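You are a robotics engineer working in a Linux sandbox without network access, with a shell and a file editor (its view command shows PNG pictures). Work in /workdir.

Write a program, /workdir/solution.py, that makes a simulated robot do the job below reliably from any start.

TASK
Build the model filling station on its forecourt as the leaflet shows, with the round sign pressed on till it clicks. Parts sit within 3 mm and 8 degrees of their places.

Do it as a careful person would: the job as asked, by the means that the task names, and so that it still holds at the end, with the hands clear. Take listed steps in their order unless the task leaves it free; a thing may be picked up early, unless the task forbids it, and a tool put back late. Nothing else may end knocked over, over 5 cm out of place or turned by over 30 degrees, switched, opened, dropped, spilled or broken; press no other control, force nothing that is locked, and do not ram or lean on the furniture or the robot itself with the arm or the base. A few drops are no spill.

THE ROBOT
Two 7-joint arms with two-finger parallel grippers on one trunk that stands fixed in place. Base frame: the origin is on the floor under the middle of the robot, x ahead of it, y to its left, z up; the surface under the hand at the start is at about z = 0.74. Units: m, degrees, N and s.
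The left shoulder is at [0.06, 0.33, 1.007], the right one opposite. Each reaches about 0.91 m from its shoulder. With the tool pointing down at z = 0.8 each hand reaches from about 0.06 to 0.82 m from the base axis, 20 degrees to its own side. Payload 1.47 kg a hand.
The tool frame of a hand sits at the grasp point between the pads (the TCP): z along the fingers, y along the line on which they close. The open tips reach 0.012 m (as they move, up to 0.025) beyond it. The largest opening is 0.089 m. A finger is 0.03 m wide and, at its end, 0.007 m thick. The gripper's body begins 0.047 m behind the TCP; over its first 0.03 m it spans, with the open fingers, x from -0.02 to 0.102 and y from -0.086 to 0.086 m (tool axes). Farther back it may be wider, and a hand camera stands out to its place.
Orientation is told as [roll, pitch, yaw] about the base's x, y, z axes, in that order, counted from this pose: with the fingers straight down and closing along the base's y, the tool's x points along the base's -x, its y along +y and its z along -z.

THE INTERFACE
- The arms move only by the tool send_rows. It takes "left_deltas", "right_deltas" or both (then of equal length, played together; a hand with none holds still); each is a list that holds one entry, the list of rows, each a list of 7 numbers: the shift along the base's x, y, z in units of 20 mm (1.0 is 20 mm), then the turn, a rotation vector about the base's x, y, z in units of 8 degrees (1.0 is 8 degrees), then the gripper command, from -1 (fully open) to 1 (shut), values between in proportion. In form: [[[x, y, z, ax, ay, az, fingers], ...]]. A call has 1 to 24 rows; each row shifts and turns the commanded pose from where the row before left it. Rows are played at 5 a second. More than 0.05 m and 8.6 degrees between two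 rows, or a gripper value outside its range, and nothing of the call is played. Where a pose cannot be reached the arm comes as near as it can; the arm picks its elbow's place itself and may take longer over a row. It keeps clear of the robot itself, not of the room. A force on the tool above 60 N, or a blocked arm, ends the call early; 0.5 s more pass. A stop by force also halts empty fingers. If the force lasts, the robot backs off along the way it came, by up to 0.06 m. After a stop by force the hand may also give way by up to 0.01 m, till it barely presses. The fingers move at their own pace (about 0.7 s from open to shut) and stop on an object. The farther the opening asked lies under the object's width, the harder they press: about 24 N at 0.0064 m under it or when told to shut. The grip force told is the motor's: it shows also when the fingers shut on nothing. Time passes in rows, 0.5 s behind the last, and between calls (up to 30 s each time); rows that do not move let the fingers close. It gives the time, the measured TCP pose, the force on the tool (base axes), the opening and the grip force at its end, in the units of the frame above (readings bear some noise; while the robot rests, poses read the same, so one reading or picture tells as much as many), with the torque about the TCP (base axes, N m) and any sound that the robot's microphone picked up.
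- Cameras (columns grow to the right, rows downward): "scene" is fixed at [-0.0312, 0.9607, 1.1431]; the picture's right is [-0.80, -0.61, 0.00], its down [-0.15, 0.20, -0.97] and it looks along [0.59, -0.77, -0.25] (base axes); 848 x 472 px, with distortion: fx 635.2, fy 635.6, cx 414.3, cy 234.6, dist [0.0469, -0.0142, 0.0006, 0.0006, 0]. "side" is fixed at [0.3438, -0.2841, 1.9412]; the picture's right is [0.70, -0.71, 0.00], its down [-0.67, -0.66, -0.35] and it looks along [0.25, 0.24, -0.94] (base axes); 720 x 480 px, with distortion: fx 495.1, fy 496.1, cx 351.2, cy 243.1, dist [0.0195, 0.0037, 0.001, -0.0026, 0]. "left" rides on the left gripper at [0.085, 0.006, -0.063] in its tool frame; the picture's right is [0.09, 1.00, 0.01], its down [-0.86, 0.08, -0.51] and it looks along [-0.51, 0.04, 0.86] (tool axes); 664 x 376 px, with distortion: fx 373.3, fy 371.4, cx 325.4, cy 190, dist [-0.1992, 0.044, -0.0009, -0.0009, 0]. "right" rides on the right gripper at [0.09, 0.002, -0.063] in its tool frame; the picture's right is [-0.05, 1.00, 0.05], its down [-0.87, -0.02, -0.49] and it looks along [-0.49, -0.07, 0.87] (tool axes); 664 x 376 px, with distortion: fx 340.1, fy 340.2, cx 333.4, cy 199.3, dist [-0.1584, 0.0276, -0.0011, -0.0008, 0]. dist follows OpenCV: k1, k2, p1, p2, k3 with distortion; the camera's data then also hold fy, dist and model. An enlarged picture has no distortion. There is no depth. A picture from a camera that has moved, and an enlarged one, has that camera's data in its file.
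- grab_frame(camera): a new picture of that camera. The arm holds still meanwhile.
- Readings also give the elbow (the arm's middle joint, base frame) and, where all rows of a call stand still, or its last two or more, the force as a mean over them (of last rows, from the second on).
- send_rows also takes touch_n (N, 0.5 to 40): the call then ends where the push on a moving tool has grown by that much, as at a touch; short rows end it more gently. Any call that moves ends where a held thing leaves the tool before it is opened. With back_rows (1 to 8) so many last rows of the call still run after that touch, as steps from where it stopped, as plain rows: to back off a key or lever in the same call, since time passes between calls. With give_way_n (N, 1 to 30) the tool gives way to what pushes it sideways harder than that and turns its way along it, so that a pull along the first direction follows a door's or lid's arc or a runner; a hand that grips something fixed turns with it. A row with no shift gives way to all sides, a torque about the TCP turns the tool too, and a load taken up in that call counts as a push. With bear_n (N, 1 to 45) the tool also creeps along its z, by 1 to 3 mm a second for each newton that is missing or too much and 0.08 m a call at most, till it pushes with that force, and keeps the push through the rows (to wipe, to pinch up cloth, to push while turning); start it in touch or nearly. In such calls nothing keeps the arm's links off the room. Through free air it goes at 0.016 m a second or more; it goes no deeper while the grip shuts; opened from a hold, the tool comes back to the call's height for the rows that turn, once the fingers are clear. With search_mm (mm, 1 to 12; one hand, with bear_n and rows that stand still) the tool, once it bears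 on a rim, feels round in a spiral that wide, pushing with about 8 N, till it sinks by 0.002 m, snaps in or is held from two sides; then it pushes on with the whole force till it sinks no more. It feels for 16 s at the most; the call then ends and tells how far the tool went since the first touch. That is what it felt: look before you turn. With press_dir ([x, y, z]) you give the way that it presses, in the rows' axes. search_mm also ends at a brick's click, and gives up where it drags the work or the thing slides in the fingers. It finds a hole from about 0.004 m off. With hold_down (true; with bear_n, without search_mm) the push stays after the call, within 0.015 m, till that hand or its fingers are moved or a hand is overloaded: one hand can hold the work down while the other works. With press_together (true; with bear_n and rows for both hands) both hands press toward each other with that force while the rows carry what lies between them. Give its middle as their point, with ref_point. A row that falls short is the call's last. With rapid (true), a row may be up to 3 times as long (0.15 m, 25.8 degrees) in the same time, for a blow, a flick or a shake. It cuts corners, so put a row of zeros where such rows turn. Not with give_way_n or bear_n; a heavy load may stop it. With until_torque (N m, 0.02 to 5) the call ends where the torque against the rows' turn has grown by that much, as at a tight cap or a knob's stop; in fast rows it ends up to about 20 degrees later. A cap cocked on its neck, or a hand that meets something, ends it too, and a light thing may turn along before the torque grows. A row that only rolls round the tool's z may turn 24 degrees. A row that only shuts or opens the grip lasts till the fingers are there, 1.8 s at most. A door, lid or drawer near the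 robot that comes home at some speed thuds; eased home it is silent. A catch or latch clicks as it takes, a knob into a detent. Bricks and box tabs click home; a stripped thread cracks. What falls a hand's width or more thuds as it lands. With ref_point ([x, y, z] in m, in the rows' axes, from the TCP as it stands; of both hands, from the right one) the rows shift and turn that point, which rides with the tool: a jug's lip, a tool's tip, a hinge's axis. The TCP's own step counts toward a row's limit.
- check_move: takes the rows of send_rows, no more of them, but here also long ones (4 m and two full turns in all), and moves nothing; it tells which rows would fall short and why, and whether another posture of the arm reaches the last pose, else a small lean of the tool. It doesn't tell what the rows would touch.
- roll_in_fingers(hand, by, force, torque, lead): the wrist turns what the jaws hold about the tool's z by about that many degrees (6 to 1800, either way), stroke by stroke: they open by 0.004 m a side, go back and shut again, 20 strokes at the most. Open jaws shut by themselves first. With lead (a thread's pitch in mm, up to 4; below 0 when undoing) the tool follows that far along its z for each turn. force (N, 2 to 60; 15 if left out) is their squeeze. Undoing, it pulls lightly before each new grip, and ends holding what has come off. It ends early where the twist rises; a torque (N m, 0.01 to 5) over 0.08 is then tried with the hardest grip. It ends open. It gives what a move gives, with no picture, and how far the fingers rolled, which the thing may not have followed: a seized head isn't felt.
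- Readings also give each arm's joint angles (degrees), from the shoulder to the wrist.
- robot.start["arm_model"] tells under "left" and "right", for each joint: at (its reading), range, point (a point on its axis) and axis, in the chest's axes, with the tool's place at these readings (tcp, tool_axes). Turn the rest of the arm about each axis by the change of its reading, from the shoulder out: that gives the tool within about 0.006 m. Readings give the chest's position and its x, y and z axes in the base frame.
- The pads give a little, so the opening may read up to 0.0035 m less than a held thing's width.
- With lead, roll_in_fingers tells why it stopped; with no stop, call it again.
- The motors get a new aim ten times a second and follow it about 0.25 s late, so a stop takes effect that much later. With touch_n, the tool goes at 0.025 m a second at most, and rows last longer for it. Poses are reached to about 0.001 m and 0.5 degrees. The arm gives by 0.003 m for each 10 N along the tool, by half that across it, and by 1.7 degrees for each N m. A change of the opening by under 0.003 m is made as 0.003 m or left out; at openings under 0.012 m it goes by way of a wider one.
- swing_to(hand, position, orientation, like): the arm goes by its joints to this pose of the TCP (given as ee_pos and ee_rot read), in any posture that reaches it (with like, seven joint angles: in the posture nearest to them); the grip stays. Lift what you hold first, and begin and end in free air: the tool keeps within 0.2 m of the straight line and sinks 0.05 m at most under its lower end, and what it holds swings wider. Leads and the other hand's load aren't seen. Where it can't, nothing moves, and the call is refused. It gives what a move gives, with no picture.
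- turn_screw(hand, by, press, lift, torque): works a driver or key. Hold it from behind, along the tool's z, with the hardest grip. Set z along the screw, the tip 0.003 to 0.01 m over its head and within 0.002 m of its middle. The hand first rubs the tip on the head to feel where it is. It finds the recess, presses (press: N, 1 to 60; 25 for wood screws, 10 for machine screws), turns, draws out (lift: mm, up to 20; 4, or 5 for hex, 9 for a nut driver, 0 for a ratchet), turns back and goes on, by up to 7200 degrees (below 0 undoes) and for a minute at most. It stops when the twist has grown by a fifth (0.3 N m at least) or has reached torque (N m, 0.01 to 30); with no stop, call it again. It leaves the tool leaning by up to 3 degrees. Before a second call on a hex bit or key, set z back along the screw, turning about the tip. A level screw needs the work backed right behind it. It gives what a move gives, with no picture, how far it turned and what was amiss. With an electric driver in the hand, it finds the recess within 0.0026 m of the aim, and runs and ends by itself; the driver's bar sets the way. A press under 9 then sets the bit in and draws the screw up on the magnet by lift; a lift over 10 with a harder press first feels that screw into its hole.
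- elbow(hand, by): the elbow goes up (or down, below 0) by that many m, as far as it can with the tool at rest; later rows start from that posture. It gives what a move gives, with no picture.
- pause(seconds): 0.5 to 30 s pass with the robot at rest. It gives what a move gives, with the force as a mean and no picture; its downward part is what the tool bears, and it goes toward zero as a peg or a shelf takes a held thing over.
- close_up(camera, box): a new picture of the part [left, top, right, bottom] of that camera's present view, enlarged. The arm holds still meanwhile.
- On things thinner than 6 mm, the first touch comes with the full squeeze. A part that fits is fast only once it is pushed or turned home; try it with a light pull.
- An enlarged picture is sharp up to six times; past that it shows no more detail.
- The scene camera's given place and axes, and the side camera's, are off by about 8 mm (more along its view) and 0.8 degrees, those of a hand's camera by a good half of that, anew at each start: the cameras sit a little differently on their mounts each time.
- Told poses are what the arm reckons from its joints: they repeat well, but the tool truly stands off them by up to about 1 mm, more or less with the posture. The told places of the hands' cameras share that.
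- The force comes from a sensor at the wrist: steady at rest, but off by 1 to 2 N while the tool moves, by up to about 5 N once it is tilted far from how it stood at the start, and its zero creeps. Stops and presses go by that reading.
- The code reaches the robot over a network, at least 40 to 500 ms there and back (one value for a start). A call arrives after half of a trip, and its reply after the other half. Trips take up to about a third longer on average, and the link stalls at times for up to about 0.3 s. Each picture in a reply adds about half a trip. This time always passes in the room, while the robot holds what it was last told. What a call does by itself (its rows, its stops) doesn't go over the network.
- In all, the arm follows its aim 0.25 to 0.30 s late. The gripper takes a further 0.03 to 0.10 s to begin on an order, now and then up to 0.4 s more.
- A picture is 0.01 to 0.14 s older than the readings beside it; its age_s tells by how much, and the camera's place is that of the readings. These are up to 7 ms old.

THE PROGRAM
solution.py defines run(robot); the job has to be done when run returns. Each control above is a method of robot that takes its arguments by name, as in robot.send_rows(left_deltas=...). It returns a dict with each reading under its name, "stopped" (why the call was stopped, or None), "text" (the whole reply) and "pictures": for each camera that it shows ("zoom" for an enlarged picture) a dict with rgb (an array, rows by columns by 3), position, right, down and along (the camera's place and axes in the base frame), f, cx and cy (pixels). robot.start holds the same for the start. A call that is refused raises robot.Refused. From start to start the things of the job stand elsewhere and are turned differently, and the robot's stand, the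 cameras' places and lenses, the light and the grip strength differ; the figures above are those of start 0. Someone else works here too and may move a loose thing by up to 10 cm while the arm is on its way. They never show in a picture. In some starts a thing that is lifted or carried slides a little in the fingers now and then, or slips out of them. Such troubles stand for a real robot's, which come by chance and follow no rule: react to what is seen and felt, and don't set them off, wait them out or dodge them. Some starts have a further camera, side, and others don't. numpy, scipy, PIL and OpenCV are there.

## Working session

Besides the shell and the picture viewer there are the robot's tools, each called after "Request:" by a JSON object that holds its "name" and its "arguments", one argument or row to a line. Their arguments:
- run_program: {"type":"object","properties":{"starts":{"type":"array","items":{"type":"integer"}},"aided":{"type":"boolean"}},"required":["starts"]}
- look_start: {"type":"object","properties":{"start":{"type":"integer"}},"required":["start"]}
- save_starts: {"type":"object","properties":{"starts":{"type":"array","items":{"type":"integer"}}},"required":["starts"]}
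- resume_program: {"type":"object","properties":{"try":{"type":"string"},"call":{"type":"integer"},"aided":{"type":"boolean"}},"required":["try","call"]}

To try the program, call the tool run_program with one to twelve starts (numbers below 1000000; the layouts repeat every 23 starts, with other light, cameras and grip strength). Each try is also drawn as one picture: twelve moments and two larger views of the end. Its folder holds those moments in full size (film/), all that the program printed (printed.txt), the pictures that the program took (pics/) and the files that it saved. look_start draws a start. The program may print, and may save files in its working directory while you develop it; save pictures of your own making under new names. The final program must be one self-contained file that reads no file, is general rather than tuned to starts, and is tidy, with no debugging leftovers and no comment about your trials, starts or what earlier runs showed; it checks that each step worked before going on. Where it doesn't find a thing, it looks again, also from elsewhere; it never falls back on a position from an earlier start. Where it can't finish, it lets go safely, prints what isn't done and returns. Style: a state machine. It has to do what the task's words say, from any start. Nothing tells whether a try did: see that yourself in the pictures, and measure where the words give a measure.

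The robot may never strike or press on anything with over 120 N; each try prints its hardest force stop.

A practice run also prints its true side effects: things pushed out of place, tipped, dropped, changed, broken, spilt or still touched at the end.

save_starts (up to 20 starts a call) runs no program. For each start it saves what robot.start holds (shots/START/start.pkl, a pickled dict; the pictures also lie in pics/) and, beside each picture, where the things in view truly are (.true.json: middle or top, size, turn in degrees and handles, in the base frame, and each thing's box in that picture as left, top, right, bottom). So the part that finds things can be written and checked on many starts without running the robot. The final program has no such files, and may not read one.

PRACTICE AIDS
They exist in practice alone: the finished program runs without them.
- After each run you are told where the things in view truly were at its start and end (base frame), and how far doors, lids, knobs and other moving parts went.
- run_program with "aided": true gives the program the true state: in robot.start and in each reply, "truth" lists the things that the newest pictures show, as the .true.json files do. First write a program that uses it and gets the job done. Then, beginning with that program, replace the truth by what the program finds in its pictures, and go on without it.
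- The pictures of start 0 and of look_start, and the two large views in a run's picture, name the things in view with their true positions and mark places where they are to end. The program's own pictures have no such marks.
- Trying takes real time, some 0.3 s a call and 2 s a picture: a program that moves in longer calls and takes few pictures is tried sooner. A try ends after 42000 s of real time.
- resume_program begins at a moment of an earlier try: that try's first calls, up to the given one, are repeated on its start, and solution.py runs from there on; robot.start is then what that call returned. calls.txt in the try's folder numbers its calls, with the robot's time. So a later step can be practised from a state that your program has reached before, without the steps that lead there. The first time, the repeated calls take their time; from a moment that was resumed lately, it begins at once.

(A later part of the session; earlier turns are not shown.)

View /workdir/runs/056_start1043/film.png

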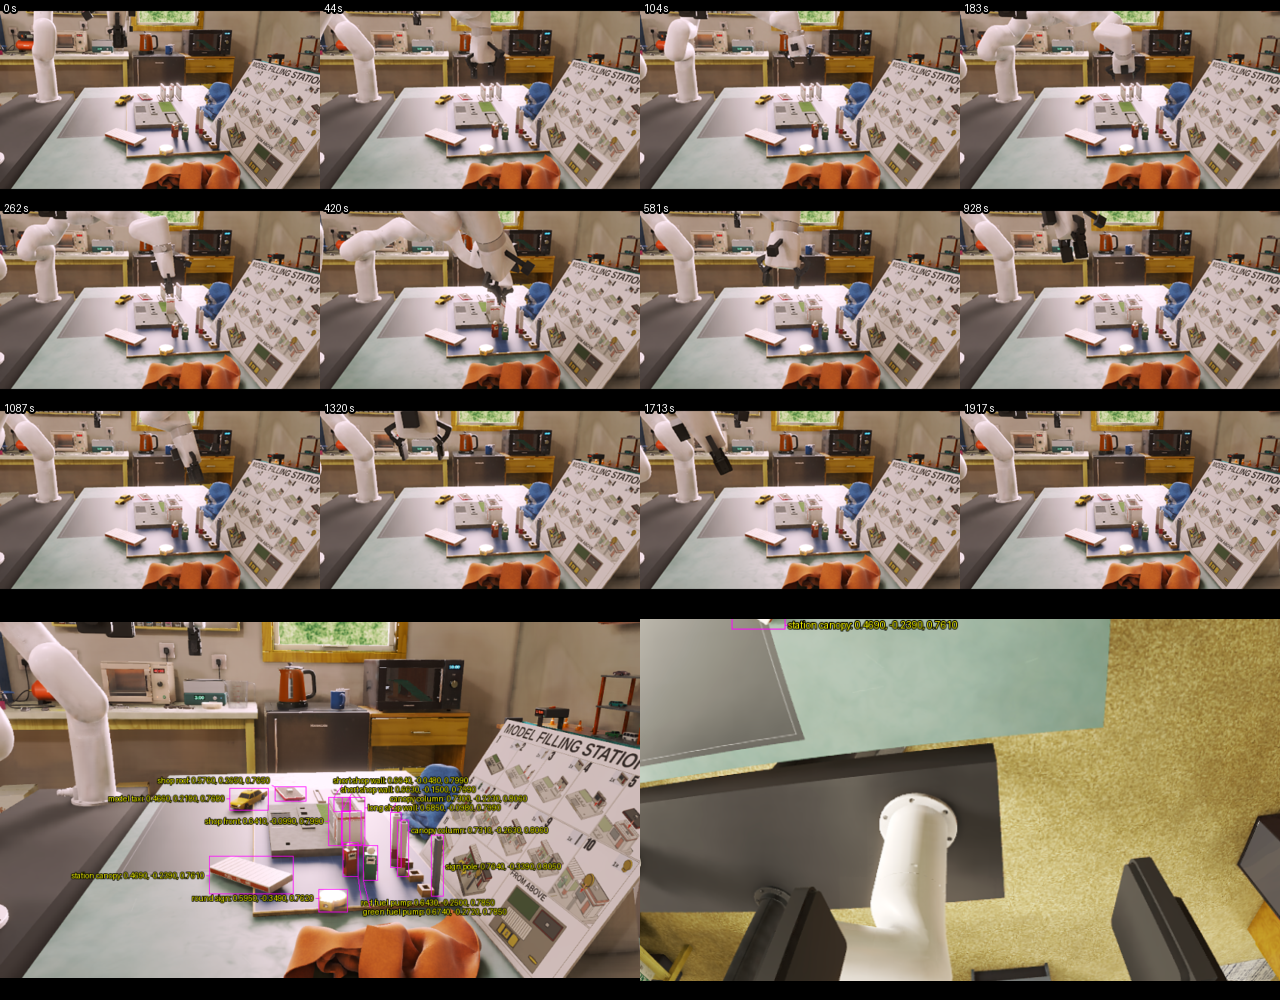

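```bash
cd /workdir && cat src/c_vision.py
```

```text
# ---------------------------------------------------------------------------- vision

RANDOM = np.random.default_rng(0)


def camera_pose(picture):
    return frame(picture["position"], [picture["right"], picture["down"], picture["along"]])


def features(rgb):
    """For each pixel: how well it fits each colour, then the doubled direction of its edge."""
    def within(value, low, high, soft):
        return np.clip(np.minimum(value - low, high - value) / soft + 0.5, 0, 1)

    hue, saturation, brightness = cv2.split(cv2.cvtColor(rgb / 255, cv2.COLOR_RGB2HSV))
    layers = [within((hue - middle + 180) % 360 - 180, -spread, spread, 10)
              * within(saturation, *saturations, 0.16) * within(brightness, *brightnesses, 0.12)
              for middle, spread, saturations, brightnesses in COLOURS.values()]
    layers[CHANNEL["steel"]] *= 1 - within(hue, 80, 190, 10) * within(saturation, 0.2, 2, 0.1)  # not the green table
    layers[CHANNEL["steel"]] *= 1 - layers[CHANNEL["board"]]
    brightness = cv2.GaussianBlur(brightness, (0, 0), 1) + 0.01
    dim = within(brightness / cv2.morphologyEx(brightness, cv2.MORPH_CLOSE, np.ones((27, 27))), -1, 0.9, 0.08)
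    layers[CHANNEL["opening"]] = np.max([layers[CHANNEL["opening"]], layers[CHANNEL["dark"]], dim], axis=0)
    layers[CHANNEL["blank"]] *= 1 - dim
    smooth = np.sqrt(cv2.GaussianBlur(rgb, (0, 0), 0.7) + 10)
    across, down = (cv2.Sobel(smooth, -1, *order, scale=1 / 8) for order in ((1, 0), (0, 1)))
    strength = (across ** 2 + down ** 2).sum(-1) + 0.08
    for doubled in (down ** 2 - across ** 2, -2 * across * down):
        layers.append(cv2.GaussianBlur(doubled.sum(-1) / strength, (0, 0), 1.5))
    return np.float16(cv2.GaussianBlur(np.stack(layers, axis=-1), (0, 0), 0.6))


def balancing(whites):
    """The gains that make these pixels colourless."""
    white = np.median(whites, axis=0)
    return white.mean() / white


class View:
    """A picture from a hand's camera of things at about this depth."""

    def __init__(self, picture, arm, depth):
        self.arm, self.told = arm, camera_pose(picture)
        self.focal, self.centre = picture["f"], np.array([picture["cx"], picture["cy"]])
        self.rgb = picture["rgb"]
        self.glare = (self.rgb.min(-1) > 240).mean()
        palest = self.rgb[self.rgb.min(-1) >= np.percentile(self.rgb.min(-1), 90)]
        rgb = np.float32(self.rgb * (balancing(palest) if arm.gains is None else arm.gains))
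        self.size = np.array(rgb.shape[1::-1])
        self.image = cv2.GaussianBlur(255 * (rgb / 255) ** 1.6, (0, 0), 0.8)
        self.hand = arm.tool @ finger_boxes(arm.width)
        self.shrink = min(1.0, depth / self.focal / 0.6)
        self.features = features(cv2.resize(rgb, None, fx=self.shrink, fy=self.shrink,
                                            interpolation=cv2.INTER_AREA))
        self.free = np.zeros(self.features.shape[:2], np.uint8)
        self.free[1:-1, 1:-1] = 1
        self.free = self.without(self.hand).free

    def without(self, boxes):
        """A copy in which the outlines of these boxes are blanked out."""
        view = copy.copy(self)
        view.free = self.free.copy()
        for piece in carry(inv(self.camera) @ boxes, CUBE):
            if piece[:, 2].min() > 15:
                cv2.fillConvexPoly(view.free, cv2.convexHull(np.int32(self.pixels(piece) * self.shrink)), 0)
        return view

    @property
    def camera(self):
        return pose(self.arm.offset) @ self.told @ self.arm.correction

    def pixels(self, seen):
        """Where points given in the camera's frame lie in the picture."""
        return seen[..., :2] * (self.focal / np.maximum(seen[..., 2:], 1)) + self.centre

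    def cells(self, seen):
        """Row and column of the features at these points; outside the picture, of its rim."""
        cell = ((self.pixels(seen) + 0.5) * self.shrink).astype(np.int32)
        return cell[..., 1].clip(0, self.free.shape[0] - 1), cell[..., 0].clip(0, self.free.shape[1] - 1)

    def facing(self, poses, marks):
        """The marks' points in the camera's frame, and which of them face it."""
        relative = (inv(self.camera) @ poses).astype(np.float32)
        seen = carry(relative, marks[:, 0].astype(np.float32))
        eye = -(origin(relative)[..., None, :] @ relative[..., :3, :3])[..., 0, :]
        heights = [eye @ marks[:, k].T - (marks[:, 0] * marks[:, k]).sum(1) for k in (1, len(marks[0]) // 2)]
        return relative, seen, np.maximum(*heights) > 0.15 * seen[..., 2]

    def unhidden(self, shape, place, marks, others):
        blockers = np.concatenate([place @ shape.solids @ np.diag([0.97, 0.97, 0.97, 1]), others, self.hand])
        return ~hidden(origin(self.camera), carry(place, marks[:, 0] + 0.3 * marks[:, 1]), blockers)


def colour_share(views, points, colours):
    """For each point, the mean fit of the views to one of the colours, and how many views show it."""
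    fit, count = 0, 0
    for view in views:
        cell = view.cells(carry(inv(view.camera), points))
        fit = fit + view.free[cell] * np.float32(view.features[cell][:, colours]).max(1, initial=0)
        count = count + view.free[cell]
    return fit / np.maximum(count, 1), count


def likeness(shape, poses, views, others=None, count=None):
    """How well the shape in each pose fits the views in colour and edges, from 0 to about 1.

    With other boxes given, the poses lie near the first, and what is hidden there is left out.
    """
    spots, edges = shape.spots[:count], shape.edges[:count]
    colour, colour_weight, edge, edge_weight = np.zeros((4, len(poses)))
    for view in views:
        _, seen, shown = view.facing(poses, spots)
        cell = view.cells(seen)
        shown = shown * view.free[cell] * shape.weights[:count]
        if others is not None:
            shown *= view.unhidden(shape, poses[0], spots, others)
        colour += (shown * view.features[(*cell, shape.channels[:count])]).sum(1)
        colour_weight += shown.sum(1)

        relative, seen, shown = view.facing(poses, edges)
        cell = view.cells(seen)
        shown = shown * view.free[cell]
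        if others is not None:
            shown *= view.unhidden(shape, poses[0], edges, others)
        along = rotate(relative, edges[:, 3].astype(np.float32))
        a, b = (along[..., k] * seen[..., 2] - seen[..., k] * along[..., 2] for k in (0, 1))
        agreement = view.features[(*cell, -2)] * (a * a - b * b) + view.features[(*cell, -1)] * 2 * a * b
        edge += (shown * agreement / (a * a + b * b + 100)).sum(1)
        edge_weight += shown.sum(1)
    colour /= colour_weight + 0.75 * shape.sample * shape.weights[:count].sum()
    return colour ** 1.5 * (0.1 + 1.4 * edge / (edge_weight + 1.25 * shape.sample * len(edges)))


def prominence(shape, place, views, others):
    """How well a plain bar stands out from both sides and keeps its colour all along, from 0 to 1."""
    half_x, half_y, length = shape.corners.max(0)
    axis = carry(place, np.outer(np.linspace(0.15, 0.9, 16) * length, Z))
    colours = [np.zeros((0, 3, 3))]
    for view in views:
        aside = unit(np.cross(place[:3, 2], axis[0] - origin(view.camera)))
        reach = np.abs(aside @ place[:3, :2]) @ [half_x, half_y] + 2.5
        seen = carry(inv(view.camera), axis[:, None] + np.outer([0, -reach, reach], aside))
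        shown = view.free[view.cells(seen)].all(1) & ~hidden(origin(view.camera), axis, others)
        colours.append(np.log(cv2.remap(view.image, np.float32(view.pixels(seen)), None, cv2.INTER_LINEAR) + 5)[shown])
    colours = np.concatenate(colours)
    contrast = (norm(colours[:, 1:] - colours[:, :1], axis=-1).min(1) / 0.4).clip(max=1)
    greyness = (3 - np.ptp(colours[:, 0], axis=1) / 0.5).clip(0, 1)
    return contrast @ greyness / (len(colours) + 3)


def varied(place, steps, pivot):
    """The place shifted along the pivot's axes and turned about them."""
    return pivot @ pose(steps[..., :3], steps[..., 3:]) @ inv(pivot) @ place


def match_edges(shape, place, view, reach, others):
    """Points of the shape's edges, each with the plane through the camera and the edge seen near it."""
    relative, seen, shown = view.facing(place, shape.edges)
    pixels = view.pixels(seen)
    shown &= ((pixels > 5) & (pixels < view.size - 5)).all(1) & view.unhidden(shape, place, shape.edges, others)
    if not shown.any():
        return np.zeros((2, 0, 3))
    edges, seen, pixels = shape.edges[shown], seen[shown], pixels[shown]
    along = unit(view.pixels(seen + rotate(relative, edges[:, 3])) - pixels)
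    across = along[:, ::-1] * [-1, 1]
    span = np.maximum(2.0, reach * view.focal / seen[:, 2:])
    offsets = np.arange(-np.ceil(span.max()) - 1.5, np.ceil(span.max()) + 2, 0.5)
    profiles = np.mean([
        cv2.remap(view.image, np.float32((pixels + slide * along)[:, None] + offsets[:, None] * across[:, None]),
                  None, cv2.INTER_LINEAR, borderMode=cv2.BORDER_REPLICATE) for slide in (-2, 0, 2)], axis=0)
    slope = norm(profiles[:, 2:] - profiles[:, :-2], axis=2)
    before, here, after, offsets = slope[:, :-2], slope[:, 1:-1], slope[:, 2:], offsets[2:-2]
    peaks = (here >= after) & (here > before) & (here > 2.5) & (np.abs(offsets) < span)
    best = np.arange(len(edges)), (peaks * np.sqrt(here) * np.exp(-(offsets / span) ** 2)).argmax(1)
    offset = offsets[best[1]] + (before - after)[best] / np.minimum(4 * (before + after - 2 * here)[best], -1e-6)
    planes = np.c_[across, (((view.centre - pixels) * across).sum(1) - offset) / view.focal]
    return np.array([edges[:, 0], unit(planes)])[:, peaks[best]]


def misfits(place, cameras, matches):
    return np.concatenate([(carry(inv(camera) @ place, points) * planes).sum(1)
                           for camera, (points, planes) in zip(cameras, matches)])


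def least_errors(errors, unknowns, slack, tolerance):
    """Robust least squares for unknowns that should stay within their slack of zero."""
    stiffness = 1 / np.square(slack)
    for _ in range(4):
        error = errors(unknowns)
        slopes = np.array([errors(unknowns + nudge) - error for nudge in 1e-3 * np.eye(len(slack))]) / 1e-3
        weighted = slopes * 1000 / (len(error) + 30) / (1 + (error / tolerance) ** 2)
        unknowns = unknowns - np.linalg.solve(weighted @ slopes.T + np.diag(stiffness),
                                              weighted @ error + stiffness * unknowns)
    return unknowns


def locate(shape, guess, views, slack, others, pivot=None):
    """How well the shape fits the views within about the slack of the guess, and where.

    Ever smaller random steps find its colours, then its edges are laid on those in the pictures.
    """
    pivot = pose(carry(guess, shape.middle)[0]) if pivot is None else pivot
    step, cameras = np.zeros(6), [view.camera for view in views]
    for scale in (1, 0.7, 0.5, 0.35, 0.25, 0.17, 0.12):
        steps = step + RANDOM.normal(size=(160, 6)) * slack * RANDOM.integers(0, 3, (160, 6)) * scale / 2
        steps[0] = step
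        scores = likeness(shape, varied(guess, steps, pivot), views, others, 200)
        step = steps[np.argmax(scores / (1 + 0.005 * np.square(steps / slack).sum(1)))]
    for reach in (2.0, 1.2, 0.7, 0.5):
        matches = [match_edges(shape, varied(guess, step, pivot), view, reach, others) for view in views]
        step = least_errors(lambda step: misfits(varied(guess, step, pivot), cameras, matches),
                            step, slack, 0.35 * reach)
    place = varied(guess, step, pivot)
    return likeness(shape, place[None], views, others)[0], place


def reconcile(items, views):
    """Places of several things that fit all views at once, if only the first camera is where it is told to be.

    Each item is a shape, a close guess at its place, its slack, what may hide it and its pivot.
    """
    shapes, guesses, slacks, blockers, pivots = zip(*items)
    count, later = len(items), len(views) - 1
    starts = np.array([*guesses, *(view.camera for view in views[1:])])
    pivots = np.array([*pivots, *later * [pivots[0]]])
    slack = np.concatenate([*slacks, later * [1.5, 1.5, 1.5, 0.3, 0.3, 0.3]])

    def moved(steps):
        poses = varied(starts, steps.reshape(-1, 6), pivots)
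        return poses[:count], [views[0].camera, *poses[count:]]

    def errors(steps):
        places, cameras = moved(steps)
        return np.concatenate([misfits(place, cameras, found) for place, found in zip(places, matches)])

    steps = np.zeros(len(slack))
    for reach in (2.0, 1.5, 1.0, 0.7, 0.5):
        places, cameras = moved(steps)
        matches = [[match_edges(shape, view.camera @ inv(camera) @ place, view, reach, others)
                    for view, camera in zip(views, cameras)] for shape, place, others in zip(shapes, places, blockers)]
        steps = least_errors(errors, steps, slack, 0.35 * reach)
    return moved(steps)[0]


def sightings(shape, place, views, others):
    """How many of the views would show a good part of the shape."""
    count = 0
    for view in views:
        _, seen, facing = view.facing(place, shape.spots)
        shown = facing * view.free[view.cells(seen)] * view.unhidden(shape, place, shape.spots, others)
        count += shown @ shape.weights > 0.4 * (facing @ shape.weights)
    return count


def likeliest(shape, poses, views, count, keep):
    """Indices of the poses that fit best, judged by so many of the shape's marks; no spot gets more than its share."""
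    scores = np.zeros(len(poses))
    shown = np.transpose([view.free[view.cells(carry(inv(view.camera) @ poses, shape.middle))][:, 0] for view in views])
    kinds = shown @ 2 ** np.arange(len(views))
    for kind in set(kinds) - {0}:
        alike = np.nonzero(kinds == kind)[0]
        for batch in np.array_split(alike, len(alike) * count // 60000 + 1):
            scores[batch] = likeness(shape, poses[batch], list(itertools.compress(views, shown[batch[0]])), count=count)
    order = np.argsort(-scores)[:np.count_nonzero(scores > 0)]
    cells = carry(poses[order], shape.middle)[:, 0] // 24 @ [1, 1000, 0]
    return order[occurrences(cells) <= keep // 100][:keep]


def layings(shape, up, views, spots, bed, others, pitch):
    """Poses of the shape at rest on the bed over these spots, where its middle part fits the views."""
    rest, ground = shape.resting(up), grounded(spots, bed)
    outline, plumb = carry(rest, shape.corners), lattice([0], [0], np.arange(0.8, 160))
    upward, reach = rotate(rest, shape.spots[:, 1])[:, 2] > 0.3, norm(outline[:, :2], axis=1).max()
    tops = ground + plumb[inside(plumb, rest @ shape.solids)][-1]
    ledges = np.max([grounded(ground + reach / 2 * way, bed) for way in (X, Y, -X, -Y)], axis=0)[:, 2] - ground[:, 2]
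    palette = [CHANNEL["bright"] if channel == CHANNEL["white"] else channel for channel in set(shape.channels[upward])]
    coloured = np.zeros(len(ground), bool)
    for propped in (0, 7, 14):
        share, count = colour_share(views, tops[ledges >= propped] + propped * Z, palette)
        coloured[ledges >= propped] |= (share > 0.25) & (count >= min(2, len(views)))
    ground = ground[coloured][clearance(pose(tops[coloured])[:, None], others, 1.0) > 0]
    period = 360 / len(shape.twins) if abs(up[2]) == 1 else 360
    coarse = (pose(ground)[:, None] @ spin(Z, np.arange(0, period, 30))).reshape(-1, 4, 4)
    coarse = coarse[likeliest(shape.core(rest), bedded(coarse, outline, bed) @ rest, views, 14, 1500)]
    turns = np.linspace(-15, 15, 2 * int(np.ceil(reach / 3 / pitch)) + 1)[1::2]
    return bedded((coarse[:, None] @ spin(Z, turns)).reshape(-1, 4, 4), outline, bed) @ rest


def search(shape, views, spots, bed, ups, others, pitch=3.0):
    """The likeliest places of the shape, resting with one of these sides up on the bed over these spots."""
    trials = np.concatenate([layings(shape, up, views, spots, bed, others, pitch) for up in ups])
    for count, keep in ((30, 2000), (150, 1200)):
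        trials = trials[likeliest(shape, trials, views, count, keep)]
    trials = trials[clearance(trials[:, None] @ shape.solids, others, 1.0) > -4]
    places = []
    while len(trials) and len(places) < 80:
        places.append(trials[0])
        distance = norm(carry(trials, shape.middle) - carry(trials[0], shape.middle), axis=-1)[:, 0]
        angle = apart(trials[:, None], trials[0] @ shape.twins)[1].min(1)
        trials = trials[(distance > 4 * pitch) | (angle > 40)]
    return np.reshape(places, (-1, 4, 4))
```

```bash
cd /workdir && cat dev/simscene.py | head -60; cat dev/hook.py; ls runs/056_start1043/pics | sed -n 9,20p; cat runs/056_start1043/pics/$(ls runs/056_start1043/pics | sed -n 9p)
```

```text
"""truth scenes for offline planning"""
exec(open('/workdir/dev/off.py').read())
SH={s.shape.name:s.shape for s in STEPS}
def true_things(tr):
    out=[]
    for n,sh in SH.items():
        for t in tr:
            if t['name']!=TN[n]: continue
            R=spin(Z,t['yaw']+90*(n=='short wall'))@(spin(X,90) if t['tilt']>45 else BASE)
            out.append(Thing(sh,pose(np.array(t['centre'])*1000)@R@pose(-sh.middle)))
    return out
def truth_scene(s):
    st=pickle.load(open(f'/workdir/shots/{s}/start.pkl','rb')); rob=types.SimpleNamespace(start=st)
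    arms=[Arm(rob,h) for h in('left','right')]; tr=things(s); nm={t['name']:t for t in tr}
    if 'plaster forecourt' in nm: f=nm['plaster forecourt']; F=pose(np.array(f['centre'])*1000+[0,0,6],Z*f['yaw'])
    else: return None,None
    sc=Scene.__new__(Scene); sc.station=Thing(forecourt(),F); sc.table=F@pose((0,30,-24)); sc.board=sc.table@box(350,160,(0,8))[None]; sc.leaflet=Thing(leaflet(),F@pose((366,188,-24)))
    sc.built=[]; sc.clutter=NO_BOXES; sc.loose=true_things(tr)
    return sc,arms


# ============================ dev hooks
import pickle,time,traceback,os,sys
np.set_printoptions(suppress=True,linewidth=200)
LOG=open('log.txt','w'); SHOTS=[]; TRUTH={}; NOW=['',0,None]; T0=time.time()
def log(*a): print(*a,file=LOG,flush=True)
def r1(x,n=1): return np.round(x,n).tolist()
def pp(P): return f"{r1(origin(P))} {r1(Rotation.from_matrix(P[:3,:3]).as_euler('xyz',degrees=True))}"
class Spy:
    def __init__(s,r): s.r=r; s.start=r.start; s.Refused=r.Refused; s.t=0; s.truth(r.start)
    def truth(s,rep):
        new=[t for t in rep.get('truth') or [] if 'size' in t]
        for t in new:
            same=[k for k in TRUTH if k[0]==t['name']]; cap=2 if t['name'] in('short shop wall','canopy column') else 1
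            c=np.array(t['centre']); near=sorted(same,key=lambda k:norm(np.array(TRUTH[k]['centre'])-c))
            key=near[0] if near and (len(same)>=cap or norm(np.array(TRUTH[near[0]]['centre'])-c)<.011) else (t['name'],len(same))
            TRUTH[key]=t
    def __getattr__(s,n):
        def f(**k):
            try: rep=getattr(s.r,n)(**k)
            except s.Refused as e: log('   REFUSED',n,r1(k.get('like',0)),str(e)[:200]); raise
            NOW[1]+=1; s.t=rep.get('time_s',s.t); s.truth(rep); h='left' if 'left_deltas' in k or k.get('hand')=='left' else 'right'
            if n!='close_up':
                ex=[l for l in rep['text'].split('\n') if not l.startswith(('left_','right_','chest','time_s','stopped','truth','left joints','right joints')) and l.strip()]
                B=NOW[2]; off=''
                if B and B.plan and len(B.plan.arm.load) and B.plan.arm.side==h and NOW[0] not in('take','bring'):
                    B.plan.arm.read(rep); G=B.scene.goal(B.plan.step); off=f"off {r1(B.offset())} {r1(turn_of(inv(G)@B.carried))} F {r1(np.array(rep[h+'_force'])@G[:3,:3])}"
                if NOW[0] in('press','drag'): off=f"off {r1(np.array(rep[h+'_ee_pos'])*1000)} F {rep[h+'_force']}"
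                if n=='swing_to': off=f"dj {np.abs(np.array(rep[h+'_joint angles'])-k['like']).max():.0f} dp {1000*norm(np.array(rep[h+'_ee_pos'])-k['position']):.1f}"
                log(f"   #{NOW[1]} t{s.t} {n} {h[0]}",len(k.get(h+'_deltas',[[]])[0]),{a:b for a,b in k.items() if a.endswith('_n')} or '',off or f"F {rep[h+'_force']}",'w',round(rep[h+'_grip_width']*1000,1),(rep['stopped'] or '')[:110],str(ex)[:200] if ex else '')
            return rep
        return f
_vi=View.__init__
def vi(s,p,arm,depth):
    _vi(s,p,arm,depth); s.n=len(SHOTS); B=NOW[2]
    SHOTS.append(dict(p,rgb=cv2.imencode('.jpg',p['rgb'],[cv2.IMWRITE_JPEG_QUALITY,95,cv2.IMWRITE_JPEG_SAMPLING_FACTOR,cv2.IMWRITE_JPEG_SAMPLING_FACTOR_444])[1],side=arm.side,tool=arm.tool,width=arm.width,joints=arm.joints,tag=NOW[0],depth=depth,correction=arm.correction,offset=arm.offset,gains=arm.gains,call=NOW[1],truth=list(TRUTH.values())))
    log(f'   picture {s.n} {arm.side}')
View.__init__=vi
_loc=locate
def locate(shape,guess,views,slack,others,pivot=None):
    s,P=_loc(shape,guess,views,slack,others,pivot)
    if NOW[0] in('approach','aim','check','inspect','press') or sys._getframe(1).f_code.co_name in('examine','relocate'):
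        d=pose(carry(guess,shape.middle)[0]) if pivot is None else pivot; d=inv(d)@P@inv(guess)@d
        log(f'   locate {shape.name} {[v.n for v in views]} {s:.2f} {pp(d)}'); CALLS.append((NOW[0],shape.name,[st.shape.name for st in NOW[2].scene.built],guess,[(v.n,v.told) for v in views],slack,others,pivot,s,P))
    return s,P
_rec=reconcile
def reconcile(items,views):
    R=_rec(items,views); log('   reconcile',*[pp(inv(i[4])@P@inv(i[1])@i[4]) for i,P in zip(items,R)]); return R
CALLS=[]
_rev=Scene.review
def rev(s,views,wanted=()):
    old=list(s.loose); t0=time.time(); _rev(s,views,wanted)
    log(f'   review {time.time()-t0:.0f}s missing',[m.name for m in s.missing()],*[f'\n     {t.shape.name} {t.score:.2f} {pp(t.place)}' for t in s.loose if t not in old])
Scene.review=rev
def wrap(name):
    f=getattr(Builder,name)
    def g(s):
        NOW[0]=name; NOW[2]=s; log(f'== {name} call {NOW[1]} real {time.time()-T0:.0f}')
        if name in('choose','approach','bring','aim','press','inspect','recover','survey','drag'):
            rs=[a.robot for a in s.arms]; pl=s.planner; rb=s.robot; s.robot=None; s.planner=None
            for a in s.arms: a.robot=None
            os.makedirs('st',exist_ok=True); dump((name,s,STEPS),f'st/{NOW[1]}.pkl')
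            for a in s.arms: a.robot=rb
            s.robot=rb; s.planner=pl
        if STOP(s,name): return None
        try: nxt=f(s)
        except Exception as e:
            log('!!',repr(e))
            if not isinstance(e,(Trouble,s.robot.Refused)): log(traceback.format_exc()); print('BUG',traceback.format_exc()[-200:]); return None
            raise
        if name=='choose' and nxt==s.approach:
            p=s.plan; tl=lambda P:round(angle_between((P@p.grasp)[:3,2],-Z))
            log(f"   PLAN {p.step.shape.name} {p.arm.side} w{p.width} tilt {tl(p.thing.place)}/{tl(s.scene.goal(p.step))} {pp(p.grasp)} {'' if p.step in STEPS else 'STAGE'}")
        if name in('calibrate','survey'): log('   offsets',r1(s.arms[0].offset)); log('   cal',[pp(a.correction) for a in s.arms],pp(s.scene.station.place),'leaflet',pp(inv(s.scene.station.place)@s.scene.leaflet.place))
        return nxt
    g.__name__=name; setattr(Builder,name,g)
class Pk(pickle.Pickler):
    def persistent_id(s,o): return o.__name__ if isinstance(o,type) and o.__name__ in('Builder','Arm','Scene','Thing','Shape','Step','Plan') else None
def flat(o,memo):
    if id(o) in memo: return memo[id(o)]
    n=type(o).__name__
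    if n=='Step' and o in STEPS: return ('@step',STEPS.index(o))
    if n=='Shape': return ('@shape',o.name)
    if n in('Builder','Arm','Scene','Thing','Step','Plan'):
        r=memo[id(o)]={'@':n}; r.update({k:flat(v,memo) for k,v in vars(o).items() if k not in('optics','overview','close_views','unfold','first_views')})
        if n=='Arm': r['optics']={**o.optics,'rgb':np.zeros(o.optics['rgb'].shape[:2]+(0,))}
        return r
    if isinstance(o,list): return [flat(x,memo) for x in o]
    if isinstance(o,dict): return {'@':'dict','items':[(flat(k,memo),flat(v,memo)) for k,v in o.items()]}
    return o
def dump(x,f): pickle.dump((x[0],flat(x[1],{})),open(f,'wb'))
def unflat(o,memo):
    if isinstance(o,tuple) and len(o)==2 and isinstance(o[0],str) and o[0][0]=='@':
        return STEPS[o[1]] if o[0]=='@step' else {**{s.shape.name:s.shape for s in STEPS},'forecourt':forecourt(),'leaflet':leaflet()}[o[1]]
    if isinstance(o,list): return [unflat(x,memo) for x in o]
    if isinstance(o,dict) and '@' in o:
        if id(o) in memo: return memo[id(o)]
        if o['@']=='dict': return {unflat(k,memo):unflat(v,memo) for k,v in o['items']}
        c=globals()[o['@']]; r=memo[id(o)]=c.__new__(c); r.__dict__.update({k:unflat(v,memo) for k,v in o.items() if k!='@'}); return r
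    return o
def restore(f,robot=None,planner=True):
    name,o=pickle.load(open(f,'rb')); B=unflat(o,{}); B.robot=robot
    for a in B.arms: a.robot=robot
    for k,v in dict(station_doubted=False,presses=0,doubted=np.full(3,np.inf)).items(): vars(B).setdefault(k,v)
    vars(B).pop('clicked',0)
    for a in B.arms: vars(a).setdefault('heard_click',False); vars(a).setdefault('offset',0*Z); vars(a).setdefault('dazzled',False)
    B.scene.first_views=[]; vars(B.scene).setdefault('first_things',[]); vars(B).setdefault('mishap',None); vars(B.scene).setdefault("attempts",[]); B.overview=[]; B.scene.set_built(B.scene.built); B.planner=planner and Planner(B.arms,B.scene); return name,B
for _n in STATES: wrap(_n)
def run(robot):
    spy=Spy(robot); B=None
    try:
        if RESUME:
            name,B=restore(RESUME,spy); NOW[1]=int(os.path.basename(RESUME)[:-4]); B.unfold=getattr(B,name)
        else: B=Builder(spy)
        B.run()
    except Exception: print(traceback.format_exc()[-900:]); log(traceback.format_exc())
    finally:
        pickle.dump((SHOTS,list(TRUTH.values()),CALLS,{k:v for k,v in robot.start.items() if k!='pictures'}|{'pictures':{h:robot.start['pictures'][h] for h in('left','right') if h in robot.start.get('pictures',{})}}),open('shots.pkl','wb'))
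        if B and B.scene:
            F=B.scene.station.place; print('goals',*[f"{st.shape.name[:7]} {','.join('%.0f'%x for x in Thing(st.shape,F@st.goal).middle)};" for st in [STEPS[i] for i in (3,2,0,1,4,5,6,7,8,9,10,12,11)]],'F',r1(origin(F)))
        print(f'robot {spy.t:.0f} s real {time.time()-T0:.0f} s calls {NOW[1]} pics {len(SHOTS)} MB {__import__("resource").getrusage(0).ru_maxrss//1000}')
013_zoom.json
013_zoom.png
016_zoom.json
016_zoom.png
023_zoom.json
023_zoom.png
026_zoom.json
026_zoom.png
029_zoom.json
029_zoom.png
032_zoom.json
032_zoom.png
{"position": [0.5303, 0.2198, 1.2797], "right": [0.9905, -0.0018, 0.1375], "down": [-0.002, -1.0, 0.0021], "along": [0.1375, -0.0025, -0.9905], "f": 293.8, "cx": 324.9, "cy": 195.3, "age_s": 0.097}
```

```bash
cd /workdir && cat src/b_shapes.py
```

```text
# ---------------------------------------------------------------------------- the kit

# Hue, hue spread, range of saturation, range of brightness.
COLOURS = {
    "white": (0, 999, (-1, 0.26), (0.30, 2)),
    "bright": (0, 999, (-1, 0.26), (0.56, 2)),
    "grey": (0, 999, (-1, 0.36), (0.10, 0.62)),
    "steel": (0, 999, (-1, 0.58), (0.08, 0.62)),
    "dark": (0, 999, (-1, 2), (-1, 0.40)),
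    "opening": (210, 30, (0.2, 2), (-1, 0.7)),  # or anything dark, or a dim spot on a brighter face
    "blank": (0, 999, (-1, 0.26), (0.30, 2)),  # and no such spot
    "red": (2, 24, (0.32, 2), (0.12, 2)),
    "yellow": (51, 18, (0.26, 2), (0.22, 2)),
    "green": (138, 36, (0.32, 2), (0.08, 2)),
    "grass": (82, 24, (0.33, 2), (0.20, 2)),
    "board": (214, 24, (0.22, 2), (0.48, 2)),
    "table": (135, 55, (0.07, 0.55), (0.10, 2)),
}
CHANNEL = {name: index for index, name in enumerate(COLOURS)}
SPOKES = rotate(spin(Y, np.arange(0, 360, 22.5)), X)


class Shape:
    """What a thing looks like, what room it takes and where it can be held.

    Its origin is the middle of its foot, with z up as it stands in the finished model.
    """

    def __init__(self, name, period=180, ups=(Z,), usual=1, play=0.5):
        self.name = name
        self.ups, self.usual = ups, usual  # the sides that can be uppermost at rest; the first so many often are
        self.play = play  # how far askew it can sit between the pads
        self.sample = 0.04  # the share of its marks that a view must show to count half
        self.twins = spin(Z, np.arange(0, 360, period))  # turns that leave it looking the same
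        self.solids = NO_BOXES
        self.edges = np.zeros((0, 4, 3))  # point, normal of one face, of the other, direction
        self.spots = np.zeros((0, 2, 3))  # point, normal
        self.channels = np.zeros(0, int)
        self.weights = np.zeros(0)
        self.holds = []  # (pose with y along the line of closing, width)

    def solid(self, piece):
        self.solids = np.concatenate([self.solids, piece[None]])

    def edge(self, a, b, normal, other_normal):
        count = int(np.clip(norm(b - a) / 2.5, 3, 20))
        rest = np.broadcast_to([normal, other_normal, unit(b - a)], (count, 3, 3))
        points = np.linspace(a, b, count + 2)[1:-1, None]
        self.edges = np.concatenate([self.edges, np.concatenate([points, rest], axis=1)])

    def outline(self, points, normal, closed=True):
        points, normal = np.array(points, float), unit(np.array(normal, float))
        for a, b in list(zip(points, np.roll(points, -1, axis=0)))[:None if closed else -1]:
            self.edge(a, b, normal, normal)

    def circle(self, centre, radius, side, rim=True):
        """Outlines a disc that faces this side, or a ring drawn on one."""
        ring = [centre + radius * SPOKES, side + 0 * SPOKES, SPOKES if rim else side + 0 * SPOKES, np.cross(SPOKES, Y)]
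        self.edges = np.concatenate([self.edges] + int(1 + radius / 15) * [np.stack(ring, axis=1)])

    def dots(self, points, normals, colour, weight=1.0):
        spots = np.stack(np.broadcast_arrays(points, unit(np.array(normals, float))), axis=1)
        self.spots = np.concatenate([self.spots, spots])
        self.channels = np.r_[self.channels, [CHANNEL[colour]] * len(spots)]
        self.weights = np.r_[self.weights, [weight / len(spots)] * len(spots)]

    def patch(self, piece, faces, colour, weight=1.0, outlined=True):
        """Colours these faces of a box, over whatever colour was there."""
        covered = np.abs(carry(inv(piece), self.spots[:, 0])).max(1, initial=0) < 1.01
        covered &= (self.spots[:, 1] @ np.transpose(faces)).max(1, initial=0) > 0.9
        self.spots, self.channels, self.weights = (
            table[~covered] for table in (self.spots, self.channels, self.weights))
        for normal in faces:
            u, v = np.roll(normal, 1), np.roll(normal, 2)
            counts = [int(np.clip(norm(rotate(piece, side)) / 3, 1, 5)) for side in (u, v)]
            grid = [normal + a * u + b * v
                    for a, b in itertools.product(*[np.linspace(-1, 1, 2 * n + 1)[1::2] for n in counts])]
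            self.dots(carry(piece, np.array(grid)), normal, colour, weight)
            if outlined:
                self.outline(carry(piece, normal + np.array([u + v, u - v, -u - v, v - u])), normal)

    def block(self, piece, colour, weight=1.0):
        self.solid(piece)
        self.patch(piece, [X, -X, Y, -Y, Z, -Z], colour, weight, outlined=False)
        for along, a, b in itertools.product((X, Y, Z), (-1, 1), (-1, 1)):
            u, v = a * np.roll(along, 1), b * np.roll(along, 2)
            self.edge(*carry(piece, np.array([u + v - along, u + v + along])), u, v)

    def hold(self, axis, width, *points):
        closing = pose(turn=unit(np.cross(Y, axis)) * np.degrees(np.arccos(axis[1])))
        self.holds += [(pose(point) @ closing, width) for point in points]

    def join(self, other, place, marked=True):
        """Takes in another shape that stands at this place, with or without its marks."""
        def moved(marks):
            return rotate(place, marks) + np.outer(np.arange(marks.shape[1]) == 0, origin(place))

        self.solids = np.concatenate([self.solids, place @ other.solids])
        if marked:
            self.edges = np.concatenate([self.edges, moved(other.edges)])
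            self.spots = np.concatenate([self.spots, moved(other.spots)])
            self.channels = np.r_[self.channels, other.channels]
            self.weights = np.r_[self.weights, 0.1 * other.weights]

    def finished(self):
        """Shuffles the marks, so that the first few of them stand for all."""
        order = np.random.default_rng(0).permutation
        self.edges = self.edges[order(len(self.edges))]
        mixed = order(len(self.spots))
        self.spots, self.channels, self.weights = self.spots[mixed], self.channels[mixed], self.weights[mixed]
        self.corners = corners(self.solids)
        self.middle = (self.corners.min(0) + self.corners.max(0)) / 2
        self.radius = norm(self.corners - self.middle, axis=1).max()
        self.plain = len(set(self.channels)) == 1
        return self

    def core(self, rest):
        """A copy whose first marks, of each colour in turn, are those that a turn about the upright moves least."""
        def order(marks, colours):
            downward = rotate(rest, marks[:, 1:3])[..., 2].max(1) < -0.5
            near = np.argsort(norm(carry(rest, marks[:, 0])[:, :2], axis=1).clip(14) + 999 * downward, kind="stable")
            return near[np.argsort(occurrences(colours[near]) + 999 * downward[near], kind="stable")]

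        core, first = copy.copy(self), order(self.spots, self.channels)
        core.spots, core.channels, core.weights = self.spots[first], self.channels[first], self.weights[first]
        core.edges = self.edges[order(self.edges, np.zeros(len(self.edges)))]
        return core

    @property
    def slants(self):
        """Directions of it that may be upward while it stands on an edge and leans on something."""
        ups = np.concatenate([rotate(spin(axis, [angle for angle in range(0, 360, 15) if angle % 90]), np.roll(axis, 1))
                              for axis in (X, Y, Z)])
        return ups[np.degrees(np.arctan2(ups[:, 1], ups[:, 0])).round() % 360 < 360 / len(self.twins)]

    def resting(self, up):
        """Its pose on a level surface through the origin, with this direction of it upward."""
        axis = unit(np.cross(up, Z)) if abs(up[2]) < 1 else X
        turned = spin(axis, np.degrees(np.arccos(up[2]))) @ pose(-self.middle)
        return pose(-Z * carry(turned, self.corners)[:, 2].min()) @ turned


def wall(name, half, period=180):
    shape = Shape(name, period, ups=(Z, Y, X, -Z) + (-Y, -X) * (period == 360))
    shape.block(box(half, 4, (0, 76)), "white")
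    shape.patch(box(half, 4, (62, 67)), [Y, -Y], "red", 1.5)
    shape.patch(box(half, 4, (62, 67)), [X, -X], "red", 0.3, outlined=False)
    shape.hold(Y, 8, (0, 0, 70))
    if half < 40:
        shape.hold(X, 2 * half, (0, 0, 68), (0, 0, 40))
    else:
        shape.hold(Y, 8, (-28, 0, 70), (28, 0, 70), (-49, 0, 50), (49, 0, 50))
        shape.hold(Z, 76, (-30, 0, 38), (0, 0, 38), (30, 0, 38))
    return shape


def short_wall():
    return wall("short wall", 17.6).finished()


def back_wall():
    shape = wall("long wall", 55)
    shape.patch(box(9.5, 4, (43, 55)), [Y, -Y], "opening", 0.7)
    return shape.finished()


def shop_front():
    shape = wall("shop front", 55, period=360)
    for piece, colour in ((box((-46, 6.5), 4, (24.5, 55.3)), "opening"), (box((20, 42.5), 4, (11.3, 55.3)), "red")):
        shape.patch(piece, [-Y], colour, 0.7)
        shape.patch(pose(-2 * origin(piece) * X) @ piece, [Y], "white", 0.7, outlined=False)
    shape.patch(box(9.5, 4, (43, 55)), [Y], "blank", 1.0, outlined=False)
    return shape.finished()


def roof():
    shape = Shape("roof", ups=(Z, -Z, Y, X))
    shape.block(box(58.6, 28.1, (4.2, 11.3)), "red", 0.5)
    shape.patch(box(55.05, 24.75, (4.2, 12.3)), [Z], "grey")
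    shape.dots([(x, y, 12) for x in (-50, -25, 0, 25, 50) for y in (-26.5, 26.5)]
               + [(x, y, 12) for x in (-57, 57) for y in (-15, 0, 15)], Z, "red")
    shape.block(box(8.7, 6.6, (12.3, 18.3)), "white", 0.1)
    shape.solid(box(46.5, 17.3, (0, 4.2)))
    shape.patch(box(46.5, 17.3, (4, 11)), [-Z], "white")
    shape.hold(Y, 57, (0, 0, 8.5), (-28, 0, 8.5), (28, 0, 8.5))
    shape.hold(Z, 12.3, *lattice([-28, 28], [-10, 10], [6.15]))
    return shape.finished()


def pump(colour):
    shape = Shape(colour + " pump", ups=(Z, Y, X))
    shape.block(box(10, 7, (0, 46)), colour)
    shape.patch(box(7.1, 7, (29.3, 42)), [Y, -Y], "white", 0.3)
    shape.solid(box(6.5, 4.5, (46, 59)))
    shape.patch(box(5, 4, (49, 58.5)), [Y, -Y, Z], "white", 0.5, outlined=False)
    for side in (Y, -Y):
        shape.circle(52.3 * Z + 4 * side, 6.2, side)
    shape.hold(Y, 14, (0, 0, 40), (0, 0, 8))
    shape.hold(X, 20, (0, 0, 40), (0, 0, 8))
    return shape.finished()


def column():
    shape = Shape("column", period=90, ups=(Z, Y))
    shape.block(box(6, 6, (0, 96)), "white")
    shape.patch(box(6, 6, (15, 33)), [X, -X, Y, -Y], "red", 0.7)
    shape.block(box(3.5, 3.5, (96, 100.5)), "white", 0.1)
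    for axis in (X, Y):
        shape.hold(axis, 12, (0, 0, 90), (0, 0, 74), (0, 0, 56))
    return shape.finished()


def canopy():
    shape = Shape("canopy", ups=(Z, -Z, Y, X))
    shape.block(box(78, 27, (0, 12)), "white")
    shape.patch(box(76, 27, (2, 10)), [Y, -Y], "red", 0.4, outlined=False)
    for x in (-60, 60):
        socket = box((x - 3.8, x + 3.8), 3.8, (0, 12))
        shape.patch(socket, [-Z], "opening", 0.3)
        shape.patch(socket, [Z], "blank", 0.3, outlined=False)
    shape.hold(Y, 54, (0, 0, 8.5), (-30, 0, 8.5), (30, 0, 8.5))
    shape.hold(Z, 12, (0, -20, 6), (0, 20, 6))
    return shape.finished()


def pole():
    shape = Shape("pole", ups=(Z, Y, X))
    shape.block(box(6, 4, (0, 94)), "steel")
    shape.block(box(4, 2.3, (94, 99.5)), "steel", 0.1)
    for axis, width in ((X, 12), (Y, 8)):
        shape.hold(axis, width, (0, 0, 88), (0, 0, 72), (0, 0, 54))
    return shape.finished()


def sign():
    shape = Shape("sign", ups=(Y, Z), usual=2, play=4)
    shape.block(box(10, 7, (0, 11)), "yellow", 0.5)
    centre = 31 * Z
    for angle in (0, 45, 90, 135):
        shape.solid(pose(centre, angle * Y) @ box(21, 5.15, 8.7))
    shape.dots(centre + 22 * SPOKES, SPOKES, "yellow")
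    for side in (Y, -Y):
        face = centre + 5.15 * side
        shape.dots(face + 18.5 * SPOKES, side, "red")
        shape.dots(face + 14.5 * SPOKES[np.abs(SPOKES[:, 2]) > 0.6], side, "white", 0.5)
        shape.circle(face, 22, side)
        shape.circle(face, 17, side, rim=False)
    shape.hold(Y, 10.3, (0, 0, 36))
    for spoke in SPOKES[[0, 1, 2, -1, -2]]:
        shape.hold(spoke, 44, centre)
    return shape.finished()


def taxi():
    shape = Shape("taxi", period=360, ups=(Z, Y, -Y), play=2)
    for piece in (box(58, 18.5, (5, 16.5)), box(47, 20.3, (5, 20)), box(41, 20.8, (0, 15)),
                  box((-30, 16), 16.8, (20, 25.5)), box((-26, 11), 15.5, (25.5, 32)), box((-10, -4), 7, (32, 35.7))):
        shape.solid(piece)
    for x, z in (((-52, -36), 20.5), ((-24, -13), 32), ((-1, 9), 32), ((23, 36), 21), ((38, 53), 19.5)):
        shape.patch(box(x, 14, (z - 1, z)), [Z], "yellow", 0.3, outlined=False)
    shape.patch(box((-10.2, -4.1), 7, (34.7, 35.7)), [Z], "white", 0.3)
    shape.patch(box(20, 20.8, (7, 16)), [Y, -Y], "yellow", 0.7, outlined=False)
    for side in (1, -1):
        flank = np.array([1, side, 1])
        shape.outline(flank * [(56.8, 0, 16.9), (56.8, 17.4, 16), (47.3, 19.5, 18.8), (33, 19.8, 19.6), (-34, 19.8, 19.9),
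                               (-46.7, 19.6, 19.5), (-56.8, 17.5, 17.9), (-56.8, 0, 18.9)], Z, closed=False)
        for foot, head, pillar in ((-32.1, -23, -3.6), (20.2, 9.6, -1.5)):
            shape.outline(flank * [(foot, 18.1, 20.3), (pillar, 18, 20.1), (pillar, 15.4, 31), (head, 15.5, 31.3)],
                          flank * [0, 1, 0.2])
        shape.dots(flank * [(x, 16.8, 25.5) for x in (-23, -15, -8, 3, 10)], flank * [0, 1, 0.2], "dark", 0.5)
        arch = np.array([(-9.6, 20, 4.6), (-6, 20.5, 14.8), (0, 21, 17.9), (6, 20.5, 14.8), (9.6, 20, 4.6)])
        shape.outline(flank * np.concatenate([arch - 34 * X, arch + 34 * X]), side * Y, closed=False)
        for head, foot in ((10.7, 20.1), (-26, -33.1)):
            normal = (np.sign(head), 0, 0.8)
            shape.outline(flank * [(head, 0, 31.6), (head, 14, 30.8), (foot, 16.6, 21.2), (foot, 0, 21.3)], normal, False)
            shape.dots(flank * [((head + foot) / 2, y, 26.3) for y in (3, 9)], normal, "dark", 0.2)
        shape.dots(flank * [(57.1, 4, 13.5)], X, "dark", 0.1)
        shape.dots(flank * [(-57.3, 12, 15)], -X, "red", 0.1)
    shape.hold(Y, 42.2, *[(x, 0, 14) for x in (-40, -20, 0, 20, 40)])
    return shape.finished()


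def forecourt():
    def level(x, y, half_x, half_y, z):
        return box((x - half_x, x + half_x), (y - half_y, y + half_y), (z - 1, z))

    shape = Shape("forecourt", period=360)
    shape.block(box(150, 95, (-16, 0)), "white", 0.05)
    shape.patch(box(150, 95, (-1, 0)), [Z], "white", outlined=False)
    shape.patch(level(-68, 57, 75, 31, 0.4), [Z], "grass")
    shape.patch(level(-40, -66, 43.5, 22.7, 0), [Z], "grey", 0.2)
    shape.solid(level(-40, -12, 78, 14, 4) @ np.diag([1, 1, 7, 1]) @ pose(-0.86 * Z))
    for rim in ((82, 58, 55.3, 26.3, 0), (82, 58, 46.7, 17.7, 0), (118, -62, 6.3, 4.3, 0),
                (-100, -12, 6.3, 6.3, 4), (20, -12, 6.3, 6.3, 4),
                (-60, -12, 10.3, 7.3, 4), (-20, -12, 10.3, 7.3, 4), (-100, -66, 1.1, 23, 0), (20, -66, 1.1, 23, 0)):
        shape.outline(carry(level(*rim), np.array([Z + X + Y, Z + X - Y, Z - X - Y, Z - X + Y])), Z)
    return shape.finished()


def holders():
    """The wooden holders that are part of the project board, in the frame of the table under its middle."""
    sockets = [(210, 115, 12.5, 12.5, 10), (265, 115, 12.5, 12.5, 10), (320, 115, 12.5, 10.5, 10)]
    slots = [(-262, 125, 61.5, 10.5, 6), (-262, 20, 61.5, 10.5, 6), (-302, 72, 24, 10.5, 6), (-222, 72, 24, 10.5, 6)]
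    return np.array([pose((x, y, 8)) @ box(half_x, half_y, (0, height)) for x, y, half_x, half_y, height in sockets + slots])


def leaflet():
    shape, sheet = Shape("leaflet", period=360), Shape("sheet")
    sheet.dots(lattice(np.arange(-200, 201, 25), [0], np.arange(10, 300, 25)), -Y, "bright", 10)
    sheet.outline([(-210, 0, 300), (-210, 0, 150), (-210, 0, 70), (-210, 0, 0),
                   (210, 0, 0), (210, 0, 70), (210, 0, 150), (210, 0, 300)], -Y, closed=False)
    sheet.solid(box(214, (0, 12), (0, 304)))
    shape.join(sheet, spin(X, -27))
    shape.solid(box(214, (65, 195), (0, 110)))
    return shape.finished()


@dataclass(eq=False)
class Step:
    """A step of the leaflet: the part, its pose on the forecourt, and how it goes in."""
    shape: Shape
    goal: np.ndarray
    depth: float  # of its seat
    lead: tuple = (0, 0)  # the corner of its foot that is leaned into a tight socket first
    proud: float = 2.2  # how far over its place it may come to rest and still be let go
    clicks: bool = False

    @property
    def side(self):
        return np.array([*self.lead, 0.0])

    @property
    def corner(self):
        return self.side * np.diag(self.shape.solids[0])[:3]

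    def entering(self, outward, height, lean=1.0):
        """Its pose over the goal, leaned toward the leading corner and shifted that way."""
        tilt = lean * self.side * np.minimum(4, np.degrees(1 / np.diag(self.shape.solids[0])[:3]))
        return pose(self.corner + outward * self.side + height * Z, np.cross(Z, tilt)) @ pose(-self.corner)


SHORT_WALL, COLUMN = short_wall(), column()
STEPS = [
    Step(SHORT_WALL, pose((31, 58, -10), 90 * Z), 10, (0, 1)),
    Step(SHORT_WALL, pose((133, 58, -10), 90 * Z), 10, (0, -1)),
    Step(back_wall(), pose((82, 80, -10)), 10, (1, 1)),
    Step(shop_front(), pose((82, 36, -10)), 10, (1, -1)),
    Step(roof(), pose((82, 58, 62)), 4),
    Step(pump("red"), pose((-60, -12, -4)), 8, (-1, -1)),
    Step(pump("green"), pose((-20, -12, -4)), 8, (1, -1)),
    Step(COLUMN, pose((-100, -12, -10)), 14, (-1, -1)),
    Step(COLUMN, pose((20, -12, -10)), 14, (1, -1)),
    Step(canopy(), pose((-40, -12, 86)), 5),
    Step(pole(), pose((118, -62, -12)), 12, (1, -1)),
    Step(sign(), pose((118, -62, 82)), 6, proud=4, clicks=True),
    Step(taxi(), pose((-40, -66, -2)), 2, proud=4),
]
```

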